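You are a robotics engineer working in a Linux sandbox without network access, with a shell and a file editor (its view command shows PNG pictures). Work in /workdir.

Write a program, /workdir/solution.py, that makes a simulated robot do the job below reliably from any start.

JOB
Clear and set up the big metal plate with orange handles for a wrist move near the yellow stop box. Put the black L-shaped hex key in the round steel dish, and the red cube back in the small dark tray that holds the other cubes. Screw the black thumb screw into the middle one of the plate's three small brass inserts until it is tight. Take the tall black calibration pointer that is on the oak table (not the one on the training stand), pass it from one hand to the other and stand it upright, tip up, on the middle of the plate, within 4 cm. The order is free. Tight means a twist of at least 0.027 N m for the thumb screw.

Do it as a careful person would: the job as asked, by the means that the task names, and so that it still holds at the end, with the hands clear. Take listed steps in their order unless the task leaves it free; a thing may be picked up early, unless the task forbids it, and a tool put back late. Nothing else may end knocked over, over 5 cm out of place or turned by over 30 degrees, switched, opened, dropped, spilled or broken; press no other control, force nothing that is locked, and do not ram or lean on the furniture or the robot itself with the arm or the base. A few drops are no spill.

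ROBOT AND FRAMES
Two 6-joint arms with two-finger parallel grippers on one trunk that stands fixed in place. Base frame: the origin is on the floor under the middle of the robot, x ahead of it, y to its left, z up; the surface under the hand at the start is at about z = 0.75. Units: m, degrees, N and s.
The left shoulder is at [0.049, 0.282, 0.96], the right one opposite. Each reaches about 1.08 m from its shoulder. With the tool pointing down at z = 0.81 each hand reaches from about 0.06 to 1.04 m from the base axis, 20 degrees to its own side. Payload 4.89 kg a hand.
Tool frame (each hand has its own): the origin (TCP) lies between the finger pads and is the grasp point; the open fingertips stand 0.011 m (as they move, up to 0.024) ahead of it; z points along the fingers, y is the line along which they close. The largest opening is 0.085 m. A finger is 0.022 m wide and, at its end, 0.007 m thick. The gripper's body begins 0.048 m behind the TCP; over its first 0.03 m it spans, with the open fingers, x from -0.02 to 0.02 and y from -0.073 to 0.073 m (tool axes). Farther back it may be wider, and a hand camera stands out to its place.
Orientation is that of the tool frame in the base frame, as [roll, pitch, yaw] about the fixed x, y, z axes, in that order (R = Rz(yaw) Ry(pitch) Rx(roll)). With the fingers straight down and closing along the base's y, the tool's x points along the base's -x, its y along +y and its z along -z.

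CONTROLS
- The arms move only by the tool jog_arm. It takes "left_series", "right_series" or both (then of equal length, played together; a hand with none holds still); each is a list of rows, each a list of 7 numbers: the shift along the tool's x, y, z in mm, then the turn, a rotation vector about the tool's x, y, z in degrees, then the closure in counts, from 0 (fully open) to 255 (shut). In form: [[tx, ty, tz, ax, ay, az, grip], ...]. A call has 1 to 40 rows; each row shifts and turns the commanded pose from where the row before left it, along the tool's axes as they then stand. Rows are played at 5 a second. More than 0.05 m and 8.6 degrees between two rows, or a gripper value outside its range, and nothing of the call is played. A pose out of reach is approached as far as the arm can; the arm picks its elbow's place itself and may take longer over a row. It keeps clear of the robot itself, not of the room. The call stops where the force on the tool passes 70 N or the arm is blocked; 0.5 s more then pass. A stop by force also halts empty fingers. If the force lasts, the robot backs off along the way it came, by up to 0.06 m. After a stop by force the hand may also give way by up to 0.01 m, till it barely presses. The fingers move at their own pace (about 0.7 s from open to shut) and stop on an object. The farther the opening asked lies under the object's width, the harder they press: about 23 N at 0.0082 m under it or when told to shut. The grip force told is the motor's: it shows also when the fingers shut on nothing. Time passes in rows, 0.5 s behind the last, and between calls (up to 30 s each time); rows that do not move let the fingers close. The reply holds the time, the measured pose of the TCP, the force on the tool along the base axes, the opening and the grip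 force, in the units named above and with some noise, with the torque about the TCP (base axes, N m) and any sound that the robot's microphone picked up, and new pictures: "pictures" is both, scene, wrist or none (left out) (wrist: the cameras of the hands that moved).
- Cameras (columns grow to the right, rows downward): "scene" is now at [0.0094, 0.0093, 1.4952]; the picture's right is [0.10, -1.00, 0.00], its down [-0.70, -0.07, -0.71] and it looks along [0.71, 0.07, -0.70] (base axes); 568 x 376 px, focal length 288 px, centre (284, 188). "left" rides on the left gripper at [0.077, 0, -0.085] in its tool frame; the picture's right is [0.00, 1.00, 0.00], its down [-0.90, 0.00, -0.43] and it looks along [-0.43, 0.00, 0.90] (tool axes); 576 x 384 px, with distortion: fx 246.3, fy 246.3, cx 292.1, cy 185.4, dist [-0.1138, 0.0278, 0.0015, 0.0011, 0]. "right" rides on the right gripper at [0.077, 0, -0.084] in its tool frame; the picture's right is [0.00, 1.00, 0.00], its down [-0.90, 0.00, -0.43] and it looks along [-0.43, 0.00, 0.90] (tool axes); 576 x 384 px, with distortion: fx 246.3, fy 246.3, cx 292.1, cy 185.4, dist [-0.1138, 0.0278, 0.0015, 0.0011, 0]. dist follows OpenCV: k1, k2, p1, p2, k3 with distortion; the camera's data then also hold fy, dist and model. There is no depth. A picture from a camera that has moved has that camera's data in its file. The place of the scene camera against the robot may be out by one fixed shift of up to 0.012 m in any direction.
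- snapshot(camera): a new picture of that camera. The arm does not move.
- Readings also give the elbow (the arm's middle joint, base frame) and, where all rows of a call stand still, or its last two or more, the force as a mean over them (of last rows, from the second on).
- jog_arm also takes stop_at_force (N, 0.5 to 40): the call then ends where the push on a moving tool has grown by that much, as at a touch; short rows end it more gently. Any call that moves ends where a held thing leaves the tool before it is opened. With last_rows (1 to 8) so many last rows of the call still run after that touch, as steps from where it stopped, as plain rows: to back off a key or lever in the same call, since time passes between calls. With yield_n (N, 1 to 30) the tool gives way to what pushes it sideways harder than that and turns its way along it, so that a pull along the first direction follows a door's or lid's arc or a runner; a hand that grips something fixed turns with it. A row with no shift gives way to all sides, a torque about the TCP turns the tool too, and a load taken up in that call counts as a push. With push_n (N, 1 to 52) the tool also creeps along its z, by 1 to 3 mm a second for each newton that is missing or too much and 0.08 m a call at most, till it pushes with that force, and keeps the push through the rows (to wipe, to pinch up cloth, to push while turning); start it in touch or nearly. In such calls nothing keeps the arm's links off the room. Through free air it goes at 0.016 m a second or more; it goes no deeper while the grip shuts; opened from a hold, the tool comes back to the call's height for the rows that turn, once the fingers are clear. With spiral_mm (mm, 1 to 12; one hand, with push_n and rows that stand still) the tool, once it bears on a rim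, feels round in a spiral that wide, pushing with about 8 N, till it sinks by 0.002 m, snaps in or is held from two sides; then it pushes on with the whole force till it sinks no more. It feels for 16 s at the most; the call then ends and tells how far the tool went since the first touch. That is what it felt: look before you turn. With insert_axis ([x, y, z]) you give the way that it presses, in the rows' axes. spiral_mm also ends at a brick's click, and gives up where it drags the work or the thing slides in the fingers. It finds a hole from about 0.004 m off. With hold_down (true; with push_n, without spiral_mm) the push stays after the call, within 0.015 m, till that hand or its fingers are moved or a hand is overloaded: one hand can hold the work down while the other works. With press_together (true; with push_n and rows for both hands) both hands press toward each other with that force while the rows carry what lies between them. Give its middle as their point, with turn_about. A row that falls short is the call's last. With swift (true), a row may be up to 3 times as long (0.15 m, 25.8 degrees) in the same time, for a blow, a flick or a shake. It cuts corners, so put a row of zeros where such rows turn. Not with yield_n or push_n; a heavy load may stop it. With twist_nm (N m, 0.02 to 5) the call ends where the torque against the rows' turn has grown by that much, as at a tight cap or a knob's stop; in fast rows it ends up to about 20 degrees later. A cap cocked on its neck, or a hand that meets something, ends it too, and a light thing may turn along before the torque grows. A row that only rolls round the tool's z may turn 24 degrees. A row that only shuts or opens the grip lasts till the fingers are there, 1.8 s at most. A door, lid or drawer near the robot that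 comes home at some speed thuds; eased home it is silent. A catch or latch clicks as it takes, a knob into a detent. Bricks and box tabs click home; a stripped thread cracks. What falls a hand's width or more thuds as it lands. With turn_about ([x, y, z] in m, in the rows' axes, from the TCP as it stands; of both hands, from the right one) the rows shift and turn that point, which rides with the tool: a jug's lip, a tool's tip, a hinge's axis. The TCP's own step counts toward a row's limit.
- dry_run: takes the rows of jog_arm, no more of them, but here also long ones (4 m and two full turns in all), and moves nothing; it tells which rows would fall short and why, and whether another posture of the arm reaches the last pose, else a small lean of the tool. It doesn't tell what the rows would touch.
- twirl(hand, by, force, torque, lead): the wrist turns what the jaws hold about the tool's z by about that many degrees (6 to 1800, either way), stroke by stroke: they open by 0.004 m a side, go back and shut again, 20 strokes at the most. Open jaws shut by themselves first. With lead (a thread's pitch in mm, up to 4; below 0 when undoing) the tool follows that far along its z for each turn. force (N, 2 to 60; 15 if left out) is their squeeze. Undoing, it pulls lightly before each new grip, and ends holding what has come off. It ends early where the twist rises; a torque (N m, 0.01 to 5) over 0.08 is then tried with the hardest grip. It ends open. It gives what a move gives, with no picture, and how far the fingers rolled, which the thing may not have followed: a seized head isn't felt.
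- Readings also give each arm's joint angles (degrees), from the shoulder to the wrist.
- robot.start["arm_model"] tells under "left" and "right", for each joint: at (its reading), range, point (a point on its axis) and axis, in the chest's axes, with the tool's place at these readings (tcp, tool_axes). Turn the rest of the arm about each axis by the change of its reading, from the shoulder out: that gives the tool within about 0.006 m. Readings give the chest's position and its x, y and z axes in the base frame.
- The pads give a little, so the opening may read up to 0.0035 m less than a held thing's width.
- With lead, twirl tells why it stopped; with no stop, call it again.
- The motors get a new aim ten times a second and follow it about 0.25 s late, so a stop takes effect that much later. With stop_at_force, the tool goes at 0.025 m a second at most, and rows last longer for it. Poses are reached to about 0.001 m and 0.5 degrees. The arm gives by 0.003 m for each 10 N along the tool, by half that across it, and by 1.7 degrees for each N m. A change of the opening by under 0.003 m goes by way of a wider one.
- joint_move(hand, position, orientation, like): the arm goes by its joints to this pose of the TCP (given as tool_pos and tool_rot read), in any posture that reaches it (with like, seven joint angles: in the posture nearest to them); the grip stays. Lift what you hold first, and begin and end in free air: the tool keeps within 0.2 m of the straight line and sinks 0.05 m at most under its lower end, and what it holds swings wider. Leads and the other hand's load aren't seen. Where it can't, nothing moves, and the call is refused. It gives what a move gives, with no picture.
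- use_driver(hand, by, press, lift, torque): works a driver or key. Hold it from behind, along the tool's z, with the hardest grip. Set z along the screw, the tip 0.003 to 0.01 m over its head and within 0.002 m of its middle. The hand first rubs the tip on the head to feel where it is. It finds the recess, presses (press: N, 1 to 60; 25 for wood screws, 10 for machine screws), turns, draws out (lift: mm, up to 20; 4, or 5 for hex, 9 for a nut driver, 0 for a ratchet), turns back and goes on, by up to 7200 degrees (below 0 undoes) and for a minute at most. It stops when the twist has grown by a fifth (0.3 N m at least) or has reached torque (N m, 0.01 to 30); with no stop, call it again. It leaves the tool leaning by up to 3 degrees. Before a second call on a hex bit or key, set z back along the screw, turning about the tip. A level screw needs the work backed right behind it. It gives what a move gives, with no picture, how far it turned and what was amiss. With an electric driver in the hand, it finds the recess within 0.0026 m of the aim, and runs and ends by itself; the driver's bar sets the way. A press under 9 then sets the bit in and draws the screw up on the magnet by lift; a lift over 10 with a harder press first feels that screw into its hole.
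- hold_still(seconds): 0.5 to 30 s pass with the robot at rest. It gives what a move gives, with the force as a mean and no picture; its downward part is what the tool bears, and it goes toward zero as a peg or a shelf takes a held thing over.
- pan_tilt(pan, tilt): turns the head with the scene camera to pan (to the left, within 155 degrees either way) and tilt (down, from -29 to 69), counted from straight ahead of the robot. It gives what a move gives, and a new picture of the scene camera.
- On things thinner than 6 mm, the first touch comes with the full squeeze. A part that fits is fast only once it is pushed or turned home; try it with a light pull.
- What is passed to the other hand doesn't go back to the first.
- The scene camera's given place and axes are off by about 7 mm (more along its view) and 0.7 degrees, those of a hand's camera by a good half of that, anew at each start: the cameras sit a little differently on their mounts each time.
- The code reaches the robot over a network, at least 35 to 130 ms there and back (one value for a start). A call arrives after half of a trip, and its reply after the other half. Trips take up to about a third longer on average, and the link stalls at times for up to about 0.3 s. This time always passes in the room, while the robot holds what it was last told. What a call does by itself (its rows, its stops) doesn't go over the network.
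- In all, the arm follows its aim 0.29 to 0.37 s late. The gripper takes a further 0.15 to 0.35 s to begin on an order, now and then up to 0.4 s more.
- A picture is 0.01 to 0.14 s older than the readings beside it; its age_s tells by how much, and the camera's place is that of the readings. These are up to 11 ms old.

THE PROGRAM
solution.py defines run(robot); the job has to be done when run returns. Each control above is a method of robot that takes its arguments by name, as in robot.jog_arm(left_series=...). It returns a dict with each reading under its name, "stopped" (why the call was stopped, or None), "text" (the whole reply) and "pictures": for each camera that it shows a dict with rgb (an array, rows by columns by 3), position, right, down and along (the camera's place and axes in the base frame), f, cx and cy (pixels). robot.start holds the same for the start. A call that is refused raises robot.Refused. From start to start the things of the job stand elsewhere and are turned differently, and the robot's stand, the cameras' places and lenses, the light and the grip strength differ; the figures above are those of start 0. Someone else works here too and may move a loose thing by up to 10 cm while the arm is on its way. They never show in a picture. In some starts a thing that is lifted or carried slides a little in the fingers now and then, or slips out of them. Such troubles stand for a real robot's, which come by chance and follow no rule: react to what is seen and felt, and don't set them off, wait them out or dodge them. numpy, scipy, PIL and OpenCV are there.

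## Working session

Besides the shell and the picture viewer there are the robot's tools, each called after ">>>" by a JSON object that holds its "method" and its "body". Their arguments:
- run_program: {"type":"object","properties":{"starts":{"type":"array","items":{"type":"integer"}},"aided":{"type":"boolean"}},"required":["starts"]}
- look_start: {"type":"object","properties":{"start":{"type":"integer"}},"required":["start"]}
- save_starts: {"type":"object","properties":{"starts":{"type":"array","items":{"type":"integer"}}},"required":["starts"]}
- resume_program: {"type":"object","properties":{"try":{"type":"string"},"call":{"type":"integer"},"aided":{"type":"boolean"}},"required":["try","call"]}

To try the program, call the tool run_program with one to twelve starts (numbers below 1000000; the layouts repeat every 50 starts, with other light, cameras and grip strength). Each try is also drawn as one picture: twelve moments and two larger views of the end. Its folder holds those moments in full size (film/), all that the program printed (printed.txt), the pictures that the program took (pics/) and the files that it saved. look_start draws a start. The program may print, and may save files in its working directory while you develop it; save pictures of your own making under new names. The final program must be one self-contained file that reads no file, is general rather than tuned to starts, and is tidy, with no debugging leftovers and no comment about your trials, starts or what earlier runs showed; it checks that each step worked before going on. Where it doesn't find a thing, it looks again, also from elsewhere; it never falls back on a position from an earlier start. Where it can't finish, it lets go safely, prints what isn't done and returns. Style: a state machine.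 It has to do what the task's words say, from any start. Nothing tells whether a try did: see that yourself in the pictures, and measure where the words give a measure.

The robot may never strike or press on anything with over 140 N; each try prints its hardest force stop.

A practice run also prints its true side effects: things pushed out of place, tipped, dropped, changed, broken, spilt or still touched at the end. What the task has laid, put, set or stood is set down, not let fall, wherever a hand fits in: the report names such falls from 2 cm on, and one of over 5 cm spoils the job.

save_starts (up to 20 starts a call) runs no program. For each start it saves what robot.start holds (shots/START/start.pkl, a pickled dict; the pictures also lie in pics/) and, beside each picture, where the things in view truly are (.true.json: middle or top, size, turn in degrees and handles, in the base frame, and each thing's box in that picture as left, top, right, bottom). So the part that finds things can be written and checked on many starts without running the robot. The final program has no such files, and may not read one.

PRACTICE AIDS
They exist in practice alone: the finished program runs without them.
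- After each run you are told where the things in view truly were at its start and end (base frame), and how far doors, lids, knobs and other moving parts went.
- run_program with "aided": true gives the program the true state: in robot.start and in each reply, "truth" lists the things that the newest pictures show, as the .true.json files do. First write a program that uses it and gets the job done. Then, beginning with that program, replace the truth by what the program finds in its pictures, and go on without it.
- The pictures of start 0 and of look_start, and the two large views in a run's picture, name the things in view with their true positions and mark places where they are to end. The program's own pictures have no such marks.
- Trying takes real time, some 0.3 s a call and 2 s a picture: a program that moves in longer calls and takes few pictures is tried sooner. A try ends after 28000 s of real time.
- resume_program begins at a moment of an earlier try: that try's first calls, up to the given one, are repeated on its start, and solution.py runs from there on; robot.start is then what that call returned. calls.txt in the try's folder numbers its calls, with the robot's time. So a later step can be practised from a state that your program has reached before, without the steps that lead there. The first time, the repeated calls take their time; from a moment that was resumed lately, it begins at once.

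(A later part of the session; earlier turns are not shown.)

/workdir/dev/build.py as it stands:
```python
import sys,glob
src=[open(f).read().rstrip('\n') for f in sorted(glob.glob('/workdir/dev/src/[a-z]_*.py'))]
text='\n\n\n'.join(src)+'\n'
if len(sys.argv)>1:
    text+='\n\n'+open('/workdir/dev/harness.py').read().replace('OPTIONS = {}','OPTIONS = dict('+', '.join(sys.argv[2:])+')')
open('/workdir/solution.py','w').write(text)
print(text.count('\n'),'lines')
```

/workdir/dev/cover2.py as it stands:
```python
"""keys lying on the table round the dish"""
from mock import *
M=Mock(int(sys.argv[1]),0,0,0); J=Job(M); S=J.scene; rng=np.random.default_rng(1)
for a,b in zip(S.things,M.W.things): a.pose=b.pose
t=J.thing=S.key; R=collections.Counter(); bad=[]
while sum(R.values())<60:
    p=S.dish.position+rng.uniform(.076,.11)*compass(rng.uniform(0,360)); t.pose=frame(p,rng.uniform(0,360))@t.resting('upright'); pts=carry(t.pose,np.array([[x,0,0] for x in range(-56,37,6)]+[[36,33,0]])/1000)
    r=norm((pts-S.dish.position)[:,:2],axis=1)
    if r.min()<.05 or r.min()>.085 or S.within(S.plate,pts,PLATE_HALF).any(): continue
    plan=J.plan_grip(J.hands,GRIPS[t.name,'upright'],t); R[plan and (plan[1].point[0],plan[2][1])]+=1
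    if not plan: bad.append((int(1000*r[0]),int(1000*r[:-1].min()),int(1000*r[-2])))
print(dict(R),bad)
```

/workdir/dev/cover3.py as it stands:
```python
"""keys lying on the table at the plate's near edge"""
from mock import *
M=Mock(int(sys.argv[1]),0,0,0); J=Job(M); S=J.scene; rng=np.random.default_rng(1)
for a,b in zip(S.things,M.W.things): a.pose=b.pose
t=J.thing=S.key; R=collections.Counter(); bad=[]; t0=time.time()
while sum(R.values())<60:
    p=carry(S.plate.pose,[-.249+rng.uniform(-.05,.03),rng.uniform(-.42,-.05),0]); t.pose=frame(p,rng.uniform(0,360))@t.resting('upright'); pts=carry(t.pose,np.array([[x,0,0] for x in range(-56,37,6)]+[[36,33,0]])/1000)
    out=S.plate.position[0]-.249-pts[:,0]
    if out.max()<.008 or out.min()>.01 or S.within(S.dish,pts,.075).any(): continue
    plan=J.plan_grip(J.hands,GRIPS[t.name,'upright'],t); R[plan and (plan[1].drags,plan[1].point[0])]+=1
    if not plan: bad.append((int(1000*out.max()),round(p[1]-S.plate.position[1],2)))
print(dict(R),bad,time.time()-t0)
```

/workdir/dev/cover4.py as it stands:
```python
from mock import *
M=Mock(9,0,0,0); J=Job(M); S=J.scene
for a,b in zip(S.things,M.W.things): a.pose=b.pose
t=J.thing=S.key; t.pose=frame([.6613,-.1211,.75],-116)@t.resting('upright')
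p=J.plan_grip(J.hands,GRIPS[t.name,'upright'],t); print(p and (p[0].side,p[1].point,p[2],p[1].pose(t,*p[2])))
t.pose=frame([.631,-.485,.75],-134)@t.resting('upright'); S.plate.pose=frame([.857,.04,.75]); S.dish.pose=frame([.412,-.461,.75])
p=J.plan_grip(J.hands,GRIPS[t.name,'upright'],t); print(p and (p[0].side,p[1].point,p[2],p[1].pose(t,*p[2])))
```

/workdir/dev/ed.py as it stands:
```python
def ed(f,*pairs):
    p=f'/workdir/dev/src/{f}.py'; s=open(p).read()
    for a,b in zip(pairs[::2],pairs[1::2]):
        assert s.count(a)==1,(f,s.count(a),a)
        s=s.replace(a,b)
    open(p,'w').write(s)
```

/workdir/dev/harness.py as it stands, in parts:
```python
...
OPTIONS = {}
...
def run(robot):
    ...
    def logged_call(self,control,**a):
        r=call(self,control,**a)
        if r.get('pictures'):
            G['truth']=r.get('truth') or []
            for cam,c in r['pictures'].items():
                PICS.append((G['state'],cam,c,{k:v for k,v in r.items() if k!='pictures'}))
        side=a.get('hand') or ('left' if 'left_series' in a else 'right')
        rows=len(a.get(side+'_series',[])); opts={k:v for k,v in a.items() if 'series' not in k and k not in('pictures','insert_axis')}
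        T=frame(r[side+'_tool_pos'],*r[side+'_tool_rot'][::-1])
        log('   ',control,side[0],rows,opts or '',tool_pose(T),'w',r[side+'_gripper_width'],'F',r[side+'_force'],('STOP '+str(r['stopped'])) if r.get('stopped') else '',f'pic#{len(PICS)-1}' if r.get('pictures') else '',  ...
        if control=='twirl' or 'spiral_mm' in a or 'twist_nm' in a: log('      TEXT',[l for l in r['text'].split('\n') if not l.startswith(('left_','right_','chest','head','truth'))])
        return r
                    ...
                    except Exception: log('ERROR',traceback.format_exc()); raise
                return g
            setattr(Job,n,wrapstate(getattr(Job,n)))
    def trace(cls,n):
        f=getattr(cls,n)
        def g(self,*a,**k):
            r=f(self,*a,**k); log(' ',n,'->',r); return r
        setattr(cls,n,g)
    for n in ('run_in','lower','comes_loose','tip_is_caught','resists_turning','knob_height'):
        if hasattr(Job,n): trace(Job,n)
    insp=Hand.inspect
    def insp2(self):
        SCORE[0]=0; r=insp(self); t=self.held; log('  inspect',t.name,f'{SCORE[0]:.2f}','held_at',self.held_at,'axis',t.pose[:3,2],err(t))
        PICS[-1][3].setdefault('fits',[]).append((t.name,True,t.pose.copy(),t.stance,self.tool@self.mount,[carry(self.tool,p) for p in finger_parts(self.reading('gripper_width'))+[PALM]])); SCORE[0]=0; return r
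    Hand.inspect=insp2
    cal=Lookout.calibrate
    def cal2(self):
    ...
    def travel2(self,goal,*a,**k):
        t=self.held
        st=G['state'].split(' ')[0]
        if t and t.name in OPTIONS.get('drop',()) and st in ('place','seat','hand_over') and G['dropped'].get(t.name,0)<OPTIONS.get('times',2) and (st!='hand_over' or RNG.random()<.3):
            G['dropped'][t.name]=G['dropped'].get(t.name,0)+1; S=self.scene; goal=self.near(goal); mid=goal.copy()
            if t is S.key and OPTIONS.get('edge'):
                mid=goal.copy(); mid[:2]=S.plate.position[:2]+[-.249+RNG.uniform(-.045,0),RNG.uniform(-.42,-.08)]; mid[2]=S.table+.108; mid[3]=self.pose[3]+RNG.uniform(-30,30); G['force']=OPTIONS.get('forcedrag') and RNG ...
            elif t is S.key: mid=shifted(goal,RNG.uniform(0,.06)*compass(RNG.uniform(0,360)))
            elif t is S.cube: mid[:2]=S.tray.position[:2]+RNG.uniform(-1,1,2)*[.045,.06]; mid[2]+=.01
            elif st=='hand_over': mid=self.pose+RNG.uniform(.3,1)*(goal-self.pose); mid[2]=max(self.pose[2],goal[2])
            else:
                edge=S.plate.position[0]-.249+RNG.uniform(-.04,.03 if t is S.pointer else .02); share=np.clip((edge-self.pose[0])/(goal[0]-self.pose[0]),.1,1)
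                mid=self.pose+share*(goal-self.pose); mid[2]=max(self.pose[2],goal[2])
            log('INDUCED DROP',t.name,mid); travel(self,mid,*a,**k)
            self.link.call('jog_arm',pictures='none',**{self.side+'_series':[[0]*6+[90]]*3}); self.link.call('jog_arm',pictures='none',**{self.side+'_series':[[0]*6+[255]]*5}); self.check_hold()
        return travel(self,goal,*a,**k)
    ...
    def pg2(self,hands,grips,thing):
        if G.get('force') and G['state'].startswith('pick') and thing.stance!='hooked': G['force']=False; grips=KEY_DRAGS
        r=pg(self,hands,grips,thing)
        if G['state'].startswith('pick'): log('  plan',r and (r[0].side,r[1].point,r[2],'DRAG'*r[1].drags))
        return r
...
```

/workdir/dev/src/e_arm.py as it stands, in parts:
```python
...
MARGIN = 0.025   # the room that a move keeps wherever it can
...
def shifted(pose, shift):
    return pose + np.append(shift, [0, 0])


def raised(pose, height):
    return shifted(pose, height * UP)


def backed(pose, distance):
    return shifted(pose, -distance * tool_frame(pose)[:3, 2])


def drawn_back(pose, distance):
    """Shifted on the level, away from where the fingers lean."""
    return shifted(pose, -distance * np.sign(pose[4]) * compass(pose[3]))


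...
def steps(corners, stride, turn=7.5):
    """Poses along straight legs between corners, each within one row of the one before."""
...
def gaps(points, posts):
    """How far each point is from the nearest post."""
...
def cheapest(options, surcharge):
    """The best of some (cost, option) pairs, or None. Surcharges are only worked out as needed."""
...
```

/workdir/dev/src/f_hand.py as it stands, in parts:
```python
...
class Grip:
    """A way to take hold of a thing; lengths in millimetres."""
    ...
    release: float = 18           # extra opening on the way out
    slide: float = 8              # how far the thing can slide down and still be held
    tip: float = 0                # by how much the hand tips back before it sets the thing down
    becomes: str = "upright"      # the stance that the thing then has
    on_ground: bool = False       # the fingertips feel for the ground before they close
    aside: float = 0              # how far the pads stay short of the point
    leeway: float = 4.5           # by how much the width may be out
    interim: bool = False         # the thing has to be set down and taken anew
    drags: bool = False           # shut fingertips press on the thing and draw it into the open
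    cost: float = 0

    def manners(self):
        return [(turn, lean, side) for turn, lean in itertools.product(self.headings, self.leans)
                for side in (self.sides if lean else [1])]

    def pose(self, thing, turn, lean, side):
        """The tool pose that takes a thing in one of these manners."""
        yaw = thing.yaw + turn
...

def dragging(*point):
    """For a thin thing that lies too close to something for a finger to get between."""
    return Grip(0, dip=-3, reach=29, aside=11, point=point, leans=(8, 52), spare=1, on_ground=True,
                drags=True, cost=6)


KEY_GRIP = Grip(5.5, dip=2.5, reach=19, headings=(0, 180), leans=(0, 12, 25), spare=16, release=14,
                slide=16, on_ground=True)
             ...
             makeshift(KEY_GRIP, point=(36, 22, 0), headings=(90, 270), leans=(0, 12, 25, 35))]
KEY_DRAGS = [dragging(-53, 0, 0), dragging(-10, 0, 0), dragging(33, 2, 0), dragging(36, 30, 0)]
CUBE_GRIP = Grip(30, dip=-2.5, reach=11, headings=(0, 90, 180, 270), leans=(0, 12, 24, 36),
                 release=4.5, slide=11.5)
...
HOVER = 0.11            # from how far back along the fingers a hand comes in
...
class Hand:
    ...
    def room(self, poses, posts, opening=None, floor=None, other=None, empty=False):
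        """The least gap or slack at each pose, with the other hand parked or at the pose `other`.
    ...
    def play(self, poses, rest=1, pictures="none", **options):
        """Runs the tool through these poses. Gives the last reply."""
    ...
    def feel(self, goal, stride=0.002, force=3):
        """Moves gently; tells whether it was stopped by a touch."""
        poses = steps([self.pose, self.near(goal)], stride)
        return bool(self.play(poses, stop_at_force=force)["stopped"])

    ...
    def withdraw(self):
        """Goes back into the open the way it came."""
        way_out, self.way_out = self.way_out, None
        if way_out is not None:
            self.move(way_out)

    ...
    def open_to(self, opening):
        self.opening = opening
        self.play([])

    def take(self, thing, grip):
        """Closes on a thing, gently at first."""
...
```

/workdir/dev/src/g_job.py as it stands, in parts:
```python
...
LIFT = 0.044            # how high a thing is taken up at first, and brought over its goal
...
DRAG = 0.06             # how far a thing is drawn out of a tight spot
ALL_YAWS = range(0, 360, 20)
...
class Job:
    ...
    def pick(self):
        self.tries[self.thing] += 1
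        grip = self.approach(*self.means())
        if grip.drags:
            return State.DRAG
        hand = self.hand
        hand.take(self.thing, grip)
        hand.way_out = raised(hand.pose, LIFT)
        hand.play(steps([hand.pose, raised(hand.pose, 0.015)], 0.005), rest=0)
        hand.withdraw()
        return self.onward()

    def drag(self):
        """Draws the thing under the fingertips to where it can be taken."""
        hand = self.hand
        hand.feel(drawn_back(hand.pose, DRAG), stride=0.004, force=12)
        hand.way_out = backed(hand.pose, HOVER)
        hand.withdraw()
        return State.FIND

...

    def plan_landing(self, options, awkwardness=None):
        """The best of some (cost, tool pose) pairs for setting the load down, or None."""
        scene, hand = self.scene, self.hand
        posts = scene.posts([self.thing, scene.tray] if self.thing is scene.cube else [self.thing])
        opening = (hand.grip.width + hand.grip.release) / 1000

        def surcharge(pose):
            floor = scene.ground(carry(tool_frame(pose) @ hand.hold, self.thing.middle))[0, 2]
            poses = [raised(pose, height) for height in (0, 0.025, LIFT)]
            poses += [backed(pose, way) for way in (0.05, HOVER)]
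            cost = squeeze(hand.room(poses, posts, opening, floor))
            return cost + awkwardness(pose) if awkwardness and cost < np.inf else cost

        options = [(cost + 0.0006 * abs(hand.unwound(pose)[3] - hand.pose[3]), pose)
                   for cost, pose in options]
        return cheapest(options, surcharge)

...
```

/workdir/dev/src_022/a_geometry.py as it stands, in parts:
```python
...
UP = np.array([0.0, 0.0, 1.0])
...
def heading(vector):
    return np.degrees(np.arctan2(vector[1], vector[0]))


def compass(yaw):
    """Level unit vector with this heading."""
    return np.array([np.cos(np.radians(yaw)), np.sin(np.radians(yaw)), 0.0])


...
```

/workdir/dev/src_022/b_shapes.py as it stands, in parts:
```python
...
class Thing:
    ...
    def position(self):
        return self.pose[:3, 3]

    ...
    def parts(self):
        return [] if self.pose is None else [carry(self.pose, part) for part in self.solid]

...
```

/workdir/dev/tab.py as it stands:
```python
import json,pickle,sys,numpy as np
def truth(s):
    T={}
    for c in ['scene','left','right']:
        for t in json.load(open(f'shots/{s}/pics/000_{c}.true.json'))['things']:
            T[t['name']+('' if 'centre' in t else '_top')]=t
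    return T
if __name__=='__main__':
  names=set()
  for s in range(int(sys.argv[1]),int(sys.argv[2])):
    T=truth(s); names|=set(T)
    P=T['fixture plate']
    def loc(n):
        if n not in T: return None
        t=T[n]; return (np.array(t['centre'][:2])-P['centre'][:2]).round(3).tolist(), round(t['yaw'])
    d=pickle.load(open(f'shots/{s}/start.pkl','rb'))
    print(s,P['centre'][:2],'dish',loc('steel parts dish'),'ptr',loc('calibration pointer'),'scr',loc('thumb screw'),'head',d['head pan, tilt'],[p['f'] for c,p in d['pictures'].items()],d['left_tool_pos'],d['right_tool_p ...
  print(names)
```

View /workdir/dev/m.png

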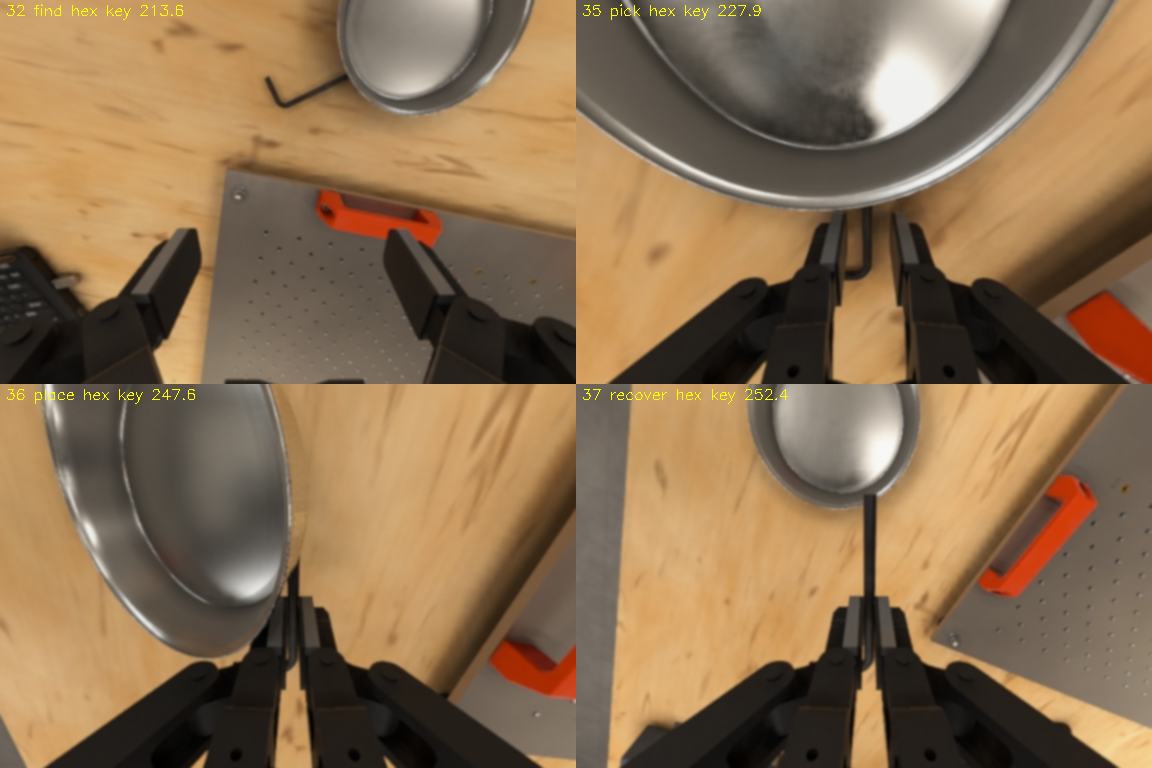

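```bash
cd /workdir/dev && python3 - <<'EOF'
from ed import ed
ed('f_hand',
'''    drags: bool = False           # shut fingertips press on the thing and draw it into the open
''',
'''    drags: bool = False           # the fingertips only draw the thing into the open
''',
'''def dragging(*point):
    """For a thin thing that lies too close to something for a finger to get between."""
    return Grip(0, dip=-3, reach=29, aside=11, point=point, leans=(8, 52), spare=1, on_ground=True,
                drags=True, cost=6)


''', '',
'''KEY_DRAGS = [dragging(-53, 0, 0), dragging(-10, 0, 0), dragging(33, 2, 0), dragging(36, 30, 0)]
''',
'''NIP = replace(KEY_GRIP, reach=0, aside=5, leans=(8,), drags=True, cost=4)
PRESS = replace(NIP, width=0, dip=0, aside=7, headings=Grip.headings, spare=1, release=1, cost=7)
KEY_DRAGS = [replace(NIP, point=(-52, 0, 0), headings=tuple(range(-50, 51, 10))),
             replace(NIP, point=(36, 29, 0), headings=tuple(range(220, 321, 10))),
             replace(PRESS, point=(33, 2, 0)), replace(PRESS, point=(-10, 0, 0))]
''')
ed('g_job',
'''        hand.take(self.thing, grip)
        hand.way_out = raised(hand.pose, LIFT)
''',
'''        hand.take(self.thing, grip)
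        self.slide_clear()
        hand.way_out = raised(hand.pose, LIFT)
''',
'''        """Draws the thing under the fingertips to where it can be taken."""
        hand = self.hand
        hand.feel(drawn_back(hand.pose, DRAG), stride=0.004, force=12)
        hand.way_out = backed(hand.pose, HOVER)
        hand.withdraw()
''',
'''        """Nips or presses the thing with the fingertips, and draws it to where it can be taken."""
        hand, opening = self.hand, self.hand.opening
        hand.open_to(0)
        hand.play(steps([hand.pose, drawn_back(hand.pose, DRAG)], 0.003), push_n=6)
        hand.open_to(opening)
        hand.way_out = backed(hand.pose, HOVER)
        hand.withdraw()
''',
'''    def plan_landing(self, options, awkwardness=None):
''',
'''    def slide_clear(self):
        """Slides the load out from under the plate or the dish's rim before it is lifted."""
        scene, hand, thing = self.scene, self.hand, self.thing
        load = np.vstack([np.vstack(np.linspace(*np.split(part, 2), 12)) for part in thing.parts()])
        floor, posts = load[:, 2].min() + 0.005, scene.posts([thing])
        eaves = scene.posts([thing, scene.tray])
        eaves = eaves[eaves[:, -1] > floor]
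        if thing.propped or gaps(load, eaves).min() > 0.002:
            return

        def surcharge(shift):
            way = steps([hand.pose, shifted(hand.pose, shift)], 0.01)
            gap = gaps(load + shift, eaves).min()
            free = gap > 0.008 and hand.room(way, posts, floor=floor, empty=True).min() > 0
            return max(0.0, MARGIN - gap) / 2 if free else np.inf

        shift = cheapest([(way, way * compass(yaw)) for way in np.arange(0.01, 0.1, 0.01)
                          for yaw in ALL_YAWS], surcharge)
        if shift is not None:
            hand.feel(shifted(hand.pose, shift + 0.002 * UP), stride=0.004, force=8)

    def plan_landing(self, options, awkwardness=None):
''')
s=open('harness.py').read()
s=s.replace("('run_in','lower',","('slide_clear','run_in','lower',")
s=s.replace("""            if t is S.key and OPTIONS.get('edge'):
                mid=goal.copy(); mid[:2]=S.plate.position[:2]+[-.249+RNG.uniform(-.045,0),RNG.uniform(-.42,-.08)]; mid[2]=S.table+.108; mid[3]=self.pose[3]+RNG.uniform(-30,30); G['force']=OPTIONS.get('forcedrag') and RNG.random()<.5
""","""            if t is S.key and OPTIONS.get('edge') and RNG.random()<OPTIONS['edge']:
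                mid=goal.copy(); mid[:2]=S.plate.position[:2]+[-.249+RNG.uniform(-.05,-.015),RNG.uniform(-.42,-.08)]; mid[2]=S.table+.108; mid[3]=self.pose[3]+RNG.uniform(-30,30); G['force']=OPTIONS.get('forcedrag') and RNG.random()<.5
            elif t is S.key and OPTIONS.get('edge'):
                mid=goal.copy(); mid[:2]=S.dish.position[:2]+RNG.uniform(.085,.125)*compass(heading(goal[:3]-S.dish.position)+RNG.uniform(-60,60))[:2]; mid[3]=self.pose[3]+RNG.uniform(-60,60)
""")
s=s.replace("grips=KEY_DRAGS","grips=KEY_DRAGS if RNG.random()<.5 else KEY_DRAGS[2:]")
s=s.replace("if control=='twirl' or 'spiral_mm' in a or","if control=='twirl' or 'push_n' in a or")
open('harness.py','w').write(s)
EOF
awk 'length>100' src/*.py; python3 cover4.py; python3 cover3.py 9;  python3 cover2.py 9; python3 mock.py 0 6 1 0.01 | cut -c1-60,400-
```

```text
('right', (33, 2, 0), (120, 8, 1), array([ 0.638, -0.152,  0.778,  4.   ,  8.   ]))
('right', (0, 0, 0), (180, 0, 1), array([ 0.631, -0.485,  0.774, 46.   ,  0.   ]))
{(False, -35): 14, (True, 36): 2, (True, 33): 8, (False, 0): 13, (False, 36): 12, (False, -51): 5, None: 5, (False, 16): 1} [(10, np.float64(-0.23)), (21, np.float64(-0.23)), (14, np.float64(-0.27)), (12, np.float64(-0.26)), (14, np.float64(-0.22))] 29.959458827972412
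{(0, 25): 3, (0, 12): 6, (36, 12): 6, (-35, 0): 17, (33, 8): 4, (-35, 25): 2, (-51, 35): 2, (36, 0): 5, (-52, 8): 1, (-35, 12): 10, (-51, 0): 1, (36, 25): 2, (-51, 20): 1} []
0 0 t=621 calls=208 pics=46 cpu=9 r:x key 90/0 | [in -0 0/0.
1 1 t=716 calls=266 pics=60 cpu=14 r:x key 52/12 | [in 30 0/23/-45 | [in 0 -160/0.14] | >80/55 | l:screw -42/0 | >-40/-0 | l:screw -45/0 | All done.
2 2 t=636 calls=211 pics=46 cpu=10 r:x key 90/25 | [in 0 40/
3 3 t=651 calls=230 pics=52 cpu=8 r:x key 108/0 | drop hex k
4 4 t=626 calls=209 pics=46 cpu=7 r:x key 90/0 | [in 0 40/0.
5 5 t=653 calls=231 pics=52 cpu=9 r:x key 6/12 | drop hex ke
```

```bash
cd /workdir && python3 dev/mock.py 1 2 1 0.01 | cut -c1-420; python3 dev/build.py dev "only=['hex key']" "drop=['hex key']" times=4 edge=0.4 forcedrag=1 seed=2
```

```text
1 1 t=716 calls=266 pics=60 cpu=19 r:x key 52/12 | [in 30 0/0.14] | >60/12 | l: cube -28/0 | [in 0 -60/0.14] | >0/0 | l:inter 84/-55 | r:inter 70/42 | >70/-55 | drop pointer lying [0.513 0.025 0.779] | PLACE: the pointer slipped out of the right hand | r:inter 101/0* | >180/-0 | r:inter 0/45 | drop pointer lying [ 0.733 -0.062  0.811] | PLACE: the pointer slipped out of the right hand | r:inter 123/-45 | [in 0 -160/0
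1924 lines
```

>>> {"method": "run_program", "body": {"starts": [159,164,167,168,169,150], "aided": true}}

```text
start 159: the program ran to its end; ended at 470 s after 225 calls; force stops 0; side effects: none; picture: runs/025_start159/film.png
truly, at the start (base frame, m): hex key middle [0.87, -0.13, 0.784], turned -90.0 degrees; parts dish top [0.491, -0.212, 0.764], turned 119.0 degrees; red practice cube middle [0.85, 0.04, 0.797], turned -90.0 degrees; cube tray top [0.562, 0.235, 0.752], turned -90.0 degrees; calibration pointer middle [0.295, -0.125, 0.818], turned 21.0 degrees; fixture plate middle [0.907, 0.04, 0.785], turned -90.0 degrees; steel parts dish middle [0.491, -0.212, 0.771], turned 119.0 degrees; yellow box stop release knob middle [0.735, 0.247, 0.874], turned to -0.0 degrees (shut 0.0, open 40.0); blue practice cube middle [0.543, 0.235, 0.768], turned -90.0 degrees; green practice cube middle [0.543, 0.197, 0.768], turned -88.0 degrees; black practice cube middle [0.581, 0.235, 0.768], turned -89.0 degrees; yellow practice cube middle [0.581, 0.273, 0.768], turned -91.0 degrees; cube tray middle [0.562, 0.235, 0.758], turned -90.0 degrees; yellow stop box middle [0.735, 0.254, 0.823], turned -90.0 degrees; thumb screw middle [0.45, 0.07, 0.764], turned -90.0 degrees
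truly, at the end (base frame, m): hex key middle [0.492, -0.21, 0.766], turned -16.0 degrees; parts dish top [0.491, -0.212, 0.764], turned 119.0 degrees; red practice cube middle [0.85, 0.04, 0.797], turned -90.0 degrees; cube tray top [0.562, 0.235, 0.752], turned -90.0 degrees; middle threaded brass insert middle [0.729, -0.023, 0.778], turned -90.0 degrees; calibration pointer middle [0.295, -0.125, 0.818], turned 21.0 degrees; fixture plate middle [0.907, 0.04, 0.785], turned -90.0 degrees; turntable power switch middle [0.352, -0.8, 0.823], turned to 0.0 degrees (shut 0.0, open 60.0); turntable mode switch middle [0.352, -0.855, 0.823], turned to 0.0 degrees (shut 0.0, open 60.0)
truly, parts that move: yellow box stop release knob turns from 0 (shut) to 40 (open) degrees: -0 at the start, -0 to -0 on the way, -0 at the end; yellow box stop button slides from 0 (shut) to 5 (open) mm: -0 at the start, -0 to -0 on the way, -0 at the end; mouse wheel turns from 0 (shut) to 360 (open) degrees: -0 at the start, -0 to -0 on the way, -0 at the end; laptop power key slides from 0 (shut) to 1 (open) mm: -0 at the start, -0 to -0 on the way, -0 at the end; laptop enter key slides from 0 (shut) to 1 (open) mm: -0 at the start, -0 to -0 on the way, -0 at the end; laptop lid turns from 0 (shut) to 113 (open) degrees: 113.1 at the start, 113.1 to 113.1 on the way, 113.1 at the end; laptop F5 key slides from 0 (shut) to 1 (open) mm: -0 at the start, -0 to -0 on the way, -0 at the end; laptop space key slides from 0 (shut) to 1 (open) mm: -0 at the start, -0 to -0 on the way, -0 at the end
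PICK: the hex key is no longer where it was
PLACE: the hex key slipped out of the right hand
PLACE: the hex key slipped out of the right hand
PLACE: the hex key slipped out of the right hand
PLACE: the hex key slipped out of the right hand
All done.

start 164: the program ran to its end; ended at 376 s after 170 calls; force stops 0; side effects: none; picture: runs/025_start164/film.png
truly, at the start (base frame, m): hex key middle [0.87, -0.08, 0.784], turned -90.0 degrees; parts dish top [0.37, -0.184, 0.764], turned -38.0 degrees; red practice cube middle [0.85, 0.09, 0.797], turned -90.0 degrees; cube tray top [0.562, 0.285, 0.752], turned -90.0 degrees; calibration pointer middle [0.372, 0.085, 0.818], turned 55.0 degrees; fixture plate middle [0.907, 0.09, 0.785], turned -90.0 degrees; yellow box stop release knob middle [0.735, 0.297, 0.874], turned to -0.0 degrees (shut 0.0, open 40.0); yellow stop box middle [0.735, 0.304, 0.823], turned -90.0 degrees; yellow practice cube middle [0.581, 0.323, 0.768], turned -91.0 degrees; black practice cube middle [0.581, 0.285, 0.768], turned -89.0 degrees; steel parts dish middle [0.37, -0.184, 0.771], turned -38.0 degrees; blue practice cube middle [0.543, 0.285, 0.768], turned -90.0 degrees; cube tray middle [0.562, 0.285, 0.758], turned -90.0 degrees; green practice cube middle [0.543, 0.247, 0.768], turned -88.0 degrees; thumb screw middle [0.45, 0.12, 0.764], turned -90.0 degrees
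truly, at the end (base frame, m): hex key middle [0.372, -0.183, 0.766], turned -17.0 degrees; parts dish top [0.37, -0.184, 0.764], turned -38.0 degrees; red practice cube middle [0.85, 0.09, 0.797], turned -90.0 degrees; cube tray top [0.562, 0.285, 0.752], turned -90.0 degrees; middle threaded brass insert middle [0.729, 0.027, 0.778], turned -90.0 degrees; calibration pointer middle [0.372, 0.085, 0.818], turned 55.0 degrees; fixture plate middle [0.907, 0.09, 0.785], turned -90.0 degrees; turntable power switch middle [0.352, -0.75, 0.823], turned to 0.0 degrees (shut 0.0, open 60.0); turntable mode switch middle [0.352, -0.805, 0.823], turned to 0.0 degrees (shut 0.0, open 60.0); yellow practice cube middle [0.581, 0.323, 0.768], turned -91.0 degrees; blue practice cube middle [0.543, 0.285, 0.768], turned -90.0 degrees; turntable speed switch middle [0.352, -0.86, 0.823], turned to 0.0 degrees (shut 0.0, open 60.0)
truly, parts that move: yellow box stop release knob turns from 0 (shut) to 40 (open) degrees: -0 at the start, -0 to -0 on the way, -0 at the end; turntable speed switch turns from 0 (shut) to 60 (open) degrees: 0 at the start, 0 to 0 on the way, 0 at the end; yellow box stop button slides from 0 (shut) to 5 (open) mm: -0 at the start, -0 to -0 on the way, -0 at the end; laptop lid turns from 0 (shut) to 113 (open) degrees: 113.1 at the start, 113.1 to 113.1 on the way, 113.1 at the end; laptop space key slides from 0 (shut) to 1 (open) mm: -0 at the start, -0 to -0 on the way, -0 at the end; mouse wheel turns from 0 (shut) to 360 (open) degrees: -0 at the start, -0 to -0 on the way, -0 at the end; laptop enter key slides from 0 (shut) to 1 (open) mm: -0 at the start, -0 to -0 on the way, -0 at the end; laptop power key slides from 0 (shut) to 1 (open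) mm: -0 at the start, -0 to -0 on the way, -0 at the end
PLACE: the hex key slipped out of the right hand
PLACE: the hex key slipped out of the right hand
All done.

start 167: the program ran to its end; ended at 595 s after 296 calls; force stops 0; side effects: none; picture: runs/025_start167/film.png
truly, at the start (base frame, m): hex key middle [0.87, -0.13, 0.784], turned -90.0 degrees; parts dish top [0.358, -0.059, 0.764], turned -28.0 degrees; red practice cube middle [0.85, 0.04, 0.797], turned -90.0 degrees; cube tray top [0.562, 0.235, 0.752], turned -90.0 degrees; calibration pointer middle [0.432, 0.157, 0.818], turned 78.0 degrees; fixture plate middle [0.907, 0.04, 0.785], turned -90.0 degrees; yellow box stop release knob middle [0.735, 0.247, 0.874], turned to -0.0 degrees (shut 0.0, open 40.0); yellow stop box middle [0.735, 0.254, 0.823], turned -90.0 degrees; yellow practice cube middle [0.581, 0.273, 0.768], turned -91.0 degrees; black practice cube middle [0.581, 0.235, 0.768], turned -89.0 degrees; blue practice cube middle [0.543, 0.235, 0.768], turned -90.0 degrees; green practice cube middle [0.543, 0.197, 0.768], turned -88.0 degrees; cube tray middle [0.562, 0.235, 0.758], turned -90.0 degrees; thumb screw middle [0.45, 0.07, 0.764], turned -90.0 degrees; steel parts dish middle [0.358, -0.059, 0.771], turned -28.0 degrees
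truly, at the end (base frame, m): hex key middle [0.359, -0.06, 0.766], turned -120.0 degrees; parts dish top [0.358, -0.059, 0.764], turned -28.0 degrees; red practice cube middle [0.85, 0.04, 0.797], turned -90.0 degrees; cube tray top [0.562, 0.235, 0.752], turned -90.0 degrees; calibration pointer middle [0.432, 0.157, 0.818], turned 78.0 degrees; fixture plate middle [0.907, 0.04, 0.785], turned -90.0 degrees; turntable power switch middle [0.352, -0.8, 0.823], turned to 0.0 degrees (shut 0.0, open 60.0); turntable mode switch middle [0.352, -0.855, 0.823], turned to 0.0 degrees (shut 0.0, open 60.0)
truly, parts that move: yellow box stop release knob turns from 0 (shut) to 40 (open) degrees: -0 at the start, -0 to -0 on the way, -0 at the end; turntable power switch turns from 0 (shut) to 60 (open) degrees: 0 at the start, 0 to 0 on the way, 0 at the end; yellow box stop button slides from 0 (shut) to 5 (open) mm: -0 at the start, -0 to -0 on the way, -0 at the end; turntable mode switch turns from 0 (shut) to 60 (open) degrees: 0 at the start, 0 to 0 on the way, 0 at the end; turntable speed switch turns from 0 (shut) to 60 (open) degrees: 0 at the start, 0 to 0 on the way, 0 at the end; laptop lid turns from 0 (shut) to 113 (open) degrees: 113.1 at the start, 113.1 to 113.1 on the way, 113.1 at the end; mouse wheel turns from 0 (shut) to 360 (open) degrees: -0 at the start, -0 to -0 on the way, -0 at the end; laptop enter key slides from 0 (shut) to 1 (open) mm: -0 at the start, -0 to -0 on the way, -0 at the end
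PLACE: the hex key slipped out of the right hand
PLACE: the hex key slipped out of the right hand
PICK: the hex key slipped out of the right hand
SET_ASIDE: the hex key slipped out of the right hand
PLACE: the hex key slipped out of the right hand
PLACE: the hex key slipped out of the right hand
All done.

start 168: the program ran to its end; ended at 695 s after 313 calls; force stops 0; side effects: hex key was dropped, not set down; hex key was let fall 7 cm into its place; picture: runs/025_start168/film.png
truly, at the start (base frame, m): hex key middle [0.92, -0.13, 0.784], turned -90.0 degrees; parts dish top [0.514, -0.338, 0.764], turned 178.0 degrees; red practice cube middle [0.9, 0.04, 0.797], turned -90.0 degrees; cube tray top [0.612, 0.235, 0.752], turned -90.0 degrees; calibration pointer middle [0.337, 0.014, 0.818], turned -96.0 degrees; fixture plate middle [0.957, 0.04, 0.785], turned -90.0 degrees; yellow box stop release knob middle [0.785, 0.246, 0.874], turned to -0.0 degrees (shut 0.0, open 40.0); green practice cube middle [0.593, 0.197, 0.768], turned -88.0 degrees; black practice cube middle [0.631, 0.235, 0.768], turned -89.0 degrees; blue practice cube middle [0.593, 0.235, 0.768], turned -90.0 degrees; yellow stop box middle [0.785, 0.254, 0.823], turned -90.0 degrees; yellow practice cube middle [0.631, 0.273, 0.768], turned -91.0 degrees; cube tray middle [0.612, 0.235, 0.758], turned -90.0 degrees; thumb screw middle [0.5, 0.07, 0.764], turned -90.0 degrees; steel parts dish middle [0.514, -0.338, 0.771], turned 178.0 degrees
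truly, at the end (base frame, m): hex key middle [0.67, -0.233, 0.752], turned -98.0 degrees; parts dish top [0.514, -0.338, 0.764], turned 178.0 degrees; red practice cube middle [0.9, 0.04, 0.797], turned -90.0 degrees; cube tray top [0.612, 0.235, 0.752], turned -90.0 degrees; middle threaded brass insert middle [0.779, -0.023, 0.778], turned -90.0 degrees; calibration pointer middle [0.337, 0.014, 0.818], turned -96.0 degrees; fixture plate middle [0.957, 0.04, 0.785], turned -90.0 degrees; turntable power switch middle [0.402, -0.8, 0.823], turned to 0.0 degrees (shut 0.0, open 60.0); steel parts dish middle [0.514, -0.338, 0.771], turned 178.0 degrees; turntable mode switch middle [0.402, -0.855, 0.823], turned to 0.0 degrees (shut 0.0, open 60.0)
truly, parts that move: yellow box stop release knob turns from 0 (shut) to 40 (open) degrees: -0 at the start, -0 to -0 on the way, -0 at the end; turntable power switch turns from 0 (shut) to 60 (open) degrees: 0 at the start, 0 to 0 on the way, 0 at the end; yellow box stop button slides from 0 (shut) to 5 (open) mm: -0 at the start, -0 to -0 on the way, -0 at the end; mouse wheel turns from 0 (shut) to 360 (open) degrees: -0 at the start, -0 to -0 on the way, -0 at the end; laptop lid turns from 0 (shut) to 113 (open) degrees: 113.1 at the start, 113.1 to 113.1 on the way, 113.1 at the end; laptop enter key slides from 0 (shut) to 1 (open) mm: -0 at the start, -0 to -0 on the way, -0 at the end; laptop power key slides from 0 (shut) to 1 (open) mm: -0 at the start, -0 to -0 on the way, -0 at the end; laptop space key slides from 0 (shut) to 1 (open) mm: -0 at the start, -0 to -0 on the way, -0 at the end
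PICK: the hex key slipped out of the right hand
PLACE: the hex key slipped out of the right hand
PICK: the hex key is no longer where it was
PLACE: the hex key slipped out of the right hand
FIND: the hex key is nowhere to be seen
SET_ASIDE: the hex key slipped out of the right hand
PLACE: the hex key slipped out of the right hand
PICK: the hex key slipped out of the right hand
Not done: hex key.

start 169: the program ran to its end; ended at 367 s after 179 calls; force stops 0; side effects: none; picture: runs/025_start169/film.png
truly, at the start (base frame, m): hex key middle [0.92, -0.13, 0.784], turned -90.0 degrees; parts dish top [0.511, -0.373, 0.764], turned 118.0 degrees; red practice cube middle [0.9, 0.04, 0.797], turned -90.0 degrees; cube tray top [0.612, 0.235, 0.752], turned -90.0 degrees; calibration pointer middle [0.41, -0.193, 0.818], turned 31.0 degrees; fixture plate middle [0.957, 0.04, 0.785], turned -90.0 degrees; yellow box stop release knob middle [0.785, 0.246, 0.874], turned to -0.0 degrees (shut 0.0, open 40.0); steel parts dish middle [0.511, -0.373, 0.771], turned 118.0 degrees; blue practice cube middle [0.593, 0.235, 0.768], turned -90.0 degrees; black practice cube middle [0.631, 0.235, 0.768], turned -89.0 degrees; yellow practice cube middle [0.631, 0.273, 0.768], turned -91.0 degrees; yellow stop box middle [0.785, 0.254, 0.823], turned -90.0 degrees; green practice cube middle [0.593, 0.197, 0.768], turned -88.0 degrees; cube tray middle [0.612, 0.235, 0.758], turned -90.0 degrees; thumb screw middle [0.5, 0.07, 0.764], turned -90.0 degrees
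truly, at the end (base frame, m): hex key middle [0.514, -0.374, 0.766], turned -61.0 degrees; parts dish top [0.511, -0.373, 0.764], turned 118.0 degrees; red practice cube middle [0.9, 0.04, 0.797], turned -90.0 degrees; cube tray top [0.612, 0.235, 0.752], turned -90.0 degrees; calibration pointer middle [0.41, -0.193, 0.818], turned 31.0 degrees; fixture plate middle [0.957, 0.04, 0.785], turned -90.0 degrees; steel parts dish middle [0.511, -0.373, 0.771], turned 118.0 degrees; turntable power switch middle [0.402, -0.8, 0.823], turned to 0.0 degrees (shut 0.0, open 60.0); turntable mode switch middle [0.402, -0.855, 0.823], turned to 0.0 degrees (shut 0.0, open 60.0)
truly, parts that move: yellow box stop release knob turns from 0 (shut) to 40 (open) degrees: -0 at the start, -0 to -0 on the way, -0 at the end; turntable power switch turns from 0 (shut) to 60 (open) degrees: 0 at the start, 0 to 0 on the way, 0 at the end; yellow box stop button slides from 0 (shut) to 5 (open) mm: -0 at the start, -0 to -0 on the way, -0 at the end; turntable mode switch turns from 0 (shut) to 60 (open) degrees: 0 at the start, 0 to 0 on the way, 0 at the end; laptop lid turns from 0 (shut) to 113 (open) degrees: 113.1 at the start, 113.1 to 113.1 on the way, 113.1 at the end; laptop space key slides from 0 (shut) to 1 (open) mm: -0 at the start, -0 to -0 on the way, -0 at the end; mouse wheel turns from 0 (shut) to 360 (open) degrees: -0 at the start, -0 to -0 on the way, -0 at the end; laptop enter key slides from 0 (shut) to 1 (open) mm: -0 at the start, -0 to -0 on the way, -0 at the end
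PLACE: the hex key slipped out of the right hand
PLACE: the hex key slipped out of the right hand
PLACE: the hex key slipped out of the right hand
All done.

start 150: the program ran to its end; ended at 457 s after 218 calls; force stops 0; side effects: none; picture: runs/025_start150/film.png
truly, at the start (base frame, m): hex key middle [0.87, -0.13, 0.784], turned -90.0 degrees; parts dish top [0.511, -0.045, 0.764], turned -87.0 degrees; red practice cube middle [0.85, 0.04, 0.797], turned -90.0 degrees; cube tray top [0.562, 0.235, 0.752], turned -90.0 degrees; calibration pointer middle [0.381, -0.161, 0.818], turned -130.0 degrees; fixture plate middle [0.907, 0.04, 0.785], turned -90.0 degrees; yellow box stop release knob middle [0.735, 0.247, 0.874], turned to -0.0 degrees (shut 0.0, open 40.0); yellow stop box middle [0.735, 0.254, 0.823], turned -90.0 degrees; black practice cube middle [0.581, 0.235, 0.768], turned -89.0 degrees; yellow practice cube middle [0.581, 0.273, 0.768], turned -91.0 degrees; blue practice cube middle [0.543, 0.235, 0.768], turned -90.0 degrees; green practice cube middle [0.543, 0.197, 0.768], turned -88.0 degrees; cube tray middle [0.562, 0.235, 0.758], turned -90.0 degrees; thumb screw middle [0.45, 0.07, 0.764], turned -90.0 degrees; steel parts dish middle [0.511, -0.045, 0.771], turned -87.0 degrees
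truly, at the end (base frame, m): hex key middle [0.512, -0.047, 0.766], turned -119.0 degrees; parts dish top [0.511, -0.045, 0.764], turned -87.0 degrees; red practice cube middle [0.85, 0.04, 0.797], turned -90.0 degrees; cube tray top [0.562, 0.235, 0.752], turned -90.0 degrees; middle threaded brass insert middle [0.729, -0.023, 0.778], turned -90.0 degrees; calibration pointer middle [0.381, -0.161, 0.818], turned -130.0 degrees; fixture plate middle [0.907, 0.04, 0.785], turned -90.0 degrees; turntable power switch middle [0.352, -0.8, 0.823], turned to 0.0 degrees (shut 0.0, open 60.0); turntable mode switch middle [0.352, -0.855, 0.823], turned to 0.0 degrees (shut 0.0, open 60.0)
truly, parts that move: yellow box stop release knob turns from 0 (shut) to 40 (open) degrees: -0 at the start, -0 to -0 on the way, -0 at the end; turntable power switch turns from 0 (shut) to 60 (open) degrees: 0 at the start, 0 to 0 on the way, 0 at the end; turntable mode switch turns from 0 (shut) to 60 (open) degrees: 0 at the start, 0 to 0 on the way, 0 at the end; yellow box stop button slides from 0 (shut) to 5 (open) mm: -0 at the start, -0 to -0 on the way, -0 at the end; mouse wheel turns from 0 (shut) to 360 (open) degrees: -0 at the start, -0 to -0 on the way, -0 at the end
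PLACE: the hex key slipped out of the right hand
PLACE: the hex key slipped out of the right hand
PLACE: the hex key slipped out of the right hand
PLACE: the hex key slipped out of the right hand
All done.
```

```bash
cd /workdir && grep -l ERROR runs/025*/log.txt; grep -E "INDUCED|SETBACK|plan |STATE DRAG|spot.? hex key|lower" runs/025_start168/log.txt | sed 's/  */ /g; s/hex key //; s/ cpu.*//' | cut -c1-118 | sed -n 3,75p
```

```text
 128.7 spot OK 0.91 at [ 0.9199 -0.1304 0.7844] yaw -91 upright err [-0.1 -0.4 0.4] pic#23
 128.7 plan ('right', (0, 0, 0), (180, 12, 1), '')
 164.7 SETBACK pick the slipped out of the right hand
 174.0 spot OK 0.93 at [ 0.9206 -0.1298 0.7844] yaw -86 upright err [-0.4 0.2 0.4] pic#28
 174.0 plan ('right', (0, 0, 0), (180, 12, -1), '')
 205.4 INDUCED DROP [ 0.6875 -0.0567 0.8579 -103.7287 -11.8 ]
 217.5 SETBACK place the slipped out of the right hand
 226.3 spot OK 0.95 at [ 0.6748 -0.0449 0.7524] yaw -90 flipped err [0.8 0.1 0.4] pic#33
 226.3 plan ('right', (36, 22, 0), (90, 12, 1), '')
 243.1 SETBACK pick the is no longer where it was
 252.6 spot OK 0.69 at [ 0.5787 -0.0589 0.7524] yaw -84 flipped err [-0.3 5.1 0.4] pic#38
 256.2 spot OK 0.98 at [ 0.5794 -0.0636 0.7524] yaw -84 flipped err [0.4 0.4 0.4] pic#39
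 256.2 plan ('right', (0, 0, 0), (180, 0, 1), '')
 279.8 INDUCED DROP [ 0.6831 -0.3342 0.8579 106.9723 0.2 ]
 291.8 SETBACK place the slipped out of the right hand
 299.1 spot OK 0.96 at [ 0.669 -0.2919 0.7524] yaw -105 flipped err [1. 0.1 0.4] pic#44
 299.1 plan ('right', (36, 29, 0), (220, 8, -1), 'DRAG')
 313.8 STATE DRAG hex key
 330.4 spot OK 0.68 at [ 0.6878 -0.3325 0.7844] yaw -95 flipped err [-6.2 12.5 32.4] pic#46
 333.8 spot OK 0.63 at [ 0.6909 -0.3435 0.7524] yaw -95 flipped err [-3.1 1.5 0.4] pic#47
 341.3 spot3 OK 0.58 at [ 0.6946 -0.3448 0.7524] yaw -104 flipped err [0.6 0.2 0.4] pic#47
 347.1 spot OK 0.61 at [ 0.6928 -0.3443 0.7524] yaw -103 flipped err [-1.2 0.7 0.4] pic#50
 351.3 spot OK 0.61 at [ 0.6902 -0.3383 0.7844] yaw -94 flipped err [-3.8 6.7 32.4] pic#51
 358.3 spot3 OK 0.59 at [ 0.6949 -0.345 0.7524] yaw -105 flipped err [0.9 0. 0.4] pic#51
 365.4 spot OK 0.84 at [ 0.6883 -0.3523 0.7524] yaw -106 flipped err [-5.7 -7.3 0.4] pic#54
 374.4 spot NO 0.36 at [ 0.6883 -0.3523 0.7524] yaw -106 flipped err [-5.7 -7.3 0.4] pic#55
 377.9 spot NO 0.00 true [ 0.694 -0.345 0.752] pic#56
 382.4 spot NO 0.37 true [ 0.694 -0.345 0.752] pic#57
 386.5 spot NO 0.17 true [ 0.694 -0.345 0.752] pic#58
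 396.5 spot NO 0.00 true [ 0.694 -0.345 0.752] pic#59
 400.1 spot NO 0.31 true [ 0.694 -0.345 0.752] pic#60
 404.4 spot NO 0.18 true [ 0.694 -0.345 0.752] pic#61
 408.6 spot NO 0.40 true [ 0.694 -0.345 0.752] pic#62
 418.0 spot NO 0.41 true [ 0.694 -0.345 0.752] pic#63
 422.0 spot OK 0.44 at [ 0.2835 -0.2584 0.7524] yaw 89 upright err [-410.5 86.6 0.4] pic#64
 426.2 spot NO 0.29 at [ 0.2835 -0.2584 0.7524] yaw 89 upright err [-410.5 86.6 0.4] pic#65
 429.6 spot OK 0.43 at [ 0.2812 -0.2916 0.7524] yaw 89 upright err [-412.8 53.4 0.4] pic#66
 433.3 spot NO 0.33 at [ 0.2812 -0.2916 0.7524] yaw 89 upright err [-412.8 53.4 0.4] pic#67
 438.1 spot NO 0.36 true [ 0.694 -0.345 0.752] pic#68
 446.4 spot OK 0.55 at [0.2829 0.2659 0.7524] yaw 90 upright err [-411.1 610.9 0.4] pic#69
 450.0 spot NO 0.30 at [0.2829 0.2659 0.7524] yaw 90 upright err [-411.1 610.9 0.4] pic#70
 455.9 spot OK 0.49 at [1.1837 0.389 0.7844] yaw 90 upright err [489.7 734. 32.4] pic#71
 459.3 spot NO 0.41 at [1.1837 0.389 0.7844] yaw 90 upright err [489.7 734. 32.4] pic#72
 463.3 spot NO 0.00 true [ 0.694 -0.345 0.752] pic#73
 467.0 spot NO 0.41 true [ 0.694 -0.345 0.752] pic#74
 477.3 spot NO 0.00 true [ 0.694 -0.345 0.752] pic#75
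 477.3 SETBACK find the is nowhere to be seen
 485.6 spot OK 0.84 at [ 0.6884 -0.3524 0.7524] yaw -106 flipped err [-5.6 -7.4 0.4] pic#77
 500.1 spot NO 0.35 at [ 0.6884 -0.3524 0.7524] yaw -106 flipped err [-5.6 -7.4 0.4] pic#78
 503.6 spot NO 0.00 true [ 0.694 -0.345 0.752] pic#79
 508.1 spot NO 0.39 true [ 0.694 -0.345 0.752] pic#80
 512.1 spot NO 0.15 true [ 0.694 -0.345 0.752] pic#81
 522.2 spot NO 0.00 true [ 0.694 -0.345 0.752] pic#82
 525.8 spot NO 0.30 true [ 0.694 -0.345 0.752] pic#83
 530.1 spot NO 0.19 true [ 0.694 -0.345 0.752] pic#84
 534.6 spot NO 0.41 true [ 0.694 -0.345 0.752] pic#85
 544.0 spot OK 0.61 at [ 0.6822 -0.3482 0.7953] yaw -101 flipped PROPPED err [-11.8 -3.2 43.3] pic#86
 547.2 spot OK 0.68 at [ 0.6942 -0.3453 0.7524] yaw -104 flipped err [ 0.2 -0.3 0.4] pic#87
 554.1 spot3 OK 0.65 at [ 0.6939 -0.3452 0.7524] yaw -103 flipped err [-0.1 -0.2 0.4] pic#87
 554.1 plan ('right', (36, 22, 0), (90, 12, 1), '')
 594.7 SETBACK set_aside the slipped out of the right hand
 603.9 spot OK 0.97 at [ 0.598 -0.0451 0.7524] yaw -95 flipped err [-0. 0.9 0.4] pic#94
 603.9 plan ('right', (0, 0, 0), (180, 0, 1), '')
 625.6 INDUCED DROP [ 0.6821 -0.2449 0.8579 69.1322 0.1 ]
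 638.8 SETBACK place the slipped out of the right hand
 645.8 spot OK 0.71 at [ 0.6897 -0.2326 0.7524] yaw -97 flipped err [0.7 0.4 0.4] pic#99
 652.9 spot3 OK 0.65 at [ 0.6895 -0.2326 0.7524] yaw -97 flipped err [0.5 0.4 0.4] pic#99
 652.9 plan ('right', (36, 22, 0), (90, 12, 1), '')
 689.8 SETBACK pick the slipped out of the right hand
```

```bash
cd /workdir && for r in 159 164 167 169 150; do grep -E "plan |spot.? hex key OK" runs/025_start$r/log.txt | sed 's/  */ /g; s/hex key //; s/ err.*//' | grep -B1 -A1 -E "DRAG" | cut -c1-130 | grep -v '^--' | paste - - - ; done; grep -E "INDUCED|SETBACK|plan " runs/025_start167/log.txt | sed 's/  */ /g' | cut -c1-100
```

```text
 208.7 spot3 OK 0.72 at [ 0.6551 -0.2707 0.7522] yaw -91 upright	 208.7 plan ('right', (33, 2, 0), (100, 8, 1), 'DRAG')	 239.8 spot OK 0.96 at [ 0.5979 -0.2803 0.7522] yaw -91 upright
 226.5 spot OK 0.94 at [ 0.6355 -0.1416 0.7525] yaw -87 flipped	 226.5 plan ('right', (-10, 0, 0), (80, 8, 1), 'DRAG')	 259.6 spot OK 0.97 at [ 0.5773 -0.1333 0.7525] yaw -89 flipped
 436.7 spot OK 0.96 at [ 0.6538 -0.2447 0.7525] yaw -109 upright	 436.7 plan ('right', (33, 2, 0), (120, 8, 1), 'DRAG')	 468.8 spot OK 0.97 at [ 0.5959 -0.2549 0.7525] yaw -109 upright
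 173.4 plan ('right', (0, 0, 0), (180, 0, 1), '')
 201.2 INDUCED DROP hex key [ 0.611 -0.1409 0.8579 77.3554 -0.1 ]
 215.5 SETBACK place the hex key slipped out of the right hand
 226.5 plan ('right', (-10, 0, 0), (80, 8, 1), 'DRAG')
 262.6 plan ('right', (0, 0, 0), (180, 0, 1), '')
 287.1 INDUCED DROP hex key [ 0.3773 -0.1534 0.8321 117.2808 -0.3 ]
 301.3 SETBACK place the hex key slipped out of the right hand
 307.9 plan ('right', (-35, 0, 0), (0, 12, 1), '')
 335.8 SETBACK pick the hex key slipped out of the right hand
 343.9 plan ('right', (-51, 0, 0), (0, 0, 1), '')
 378.2 SETBACK set_aside the hex key slipped out of the right hand
 387.9 plan ('right', (0, 0, 0), (0, 0, 1), '')
 414.0 INDUCED DROP hex key [ 0.6121 -0.2783 0.8579 -60.5578 0.1 ]
 425.4 SETBACK place the hex key slipped out of the right hand
 436.7 plan ('right', (33, 2, 0), (120, 8, 1), 'DRAG')
 471.7 plan ('right', (0, 0, 0), (180, 12, 1), '')
 499.8 INDUCED DROP hex key [ 0.6356 -0.1515 0.8579 45.2212 11.9 ]
 513.1 SETBACK place the hex key slipped out of the right hand
 524.1 plan ('right', (0, 0, 0), (180, 25, 1), '')
```

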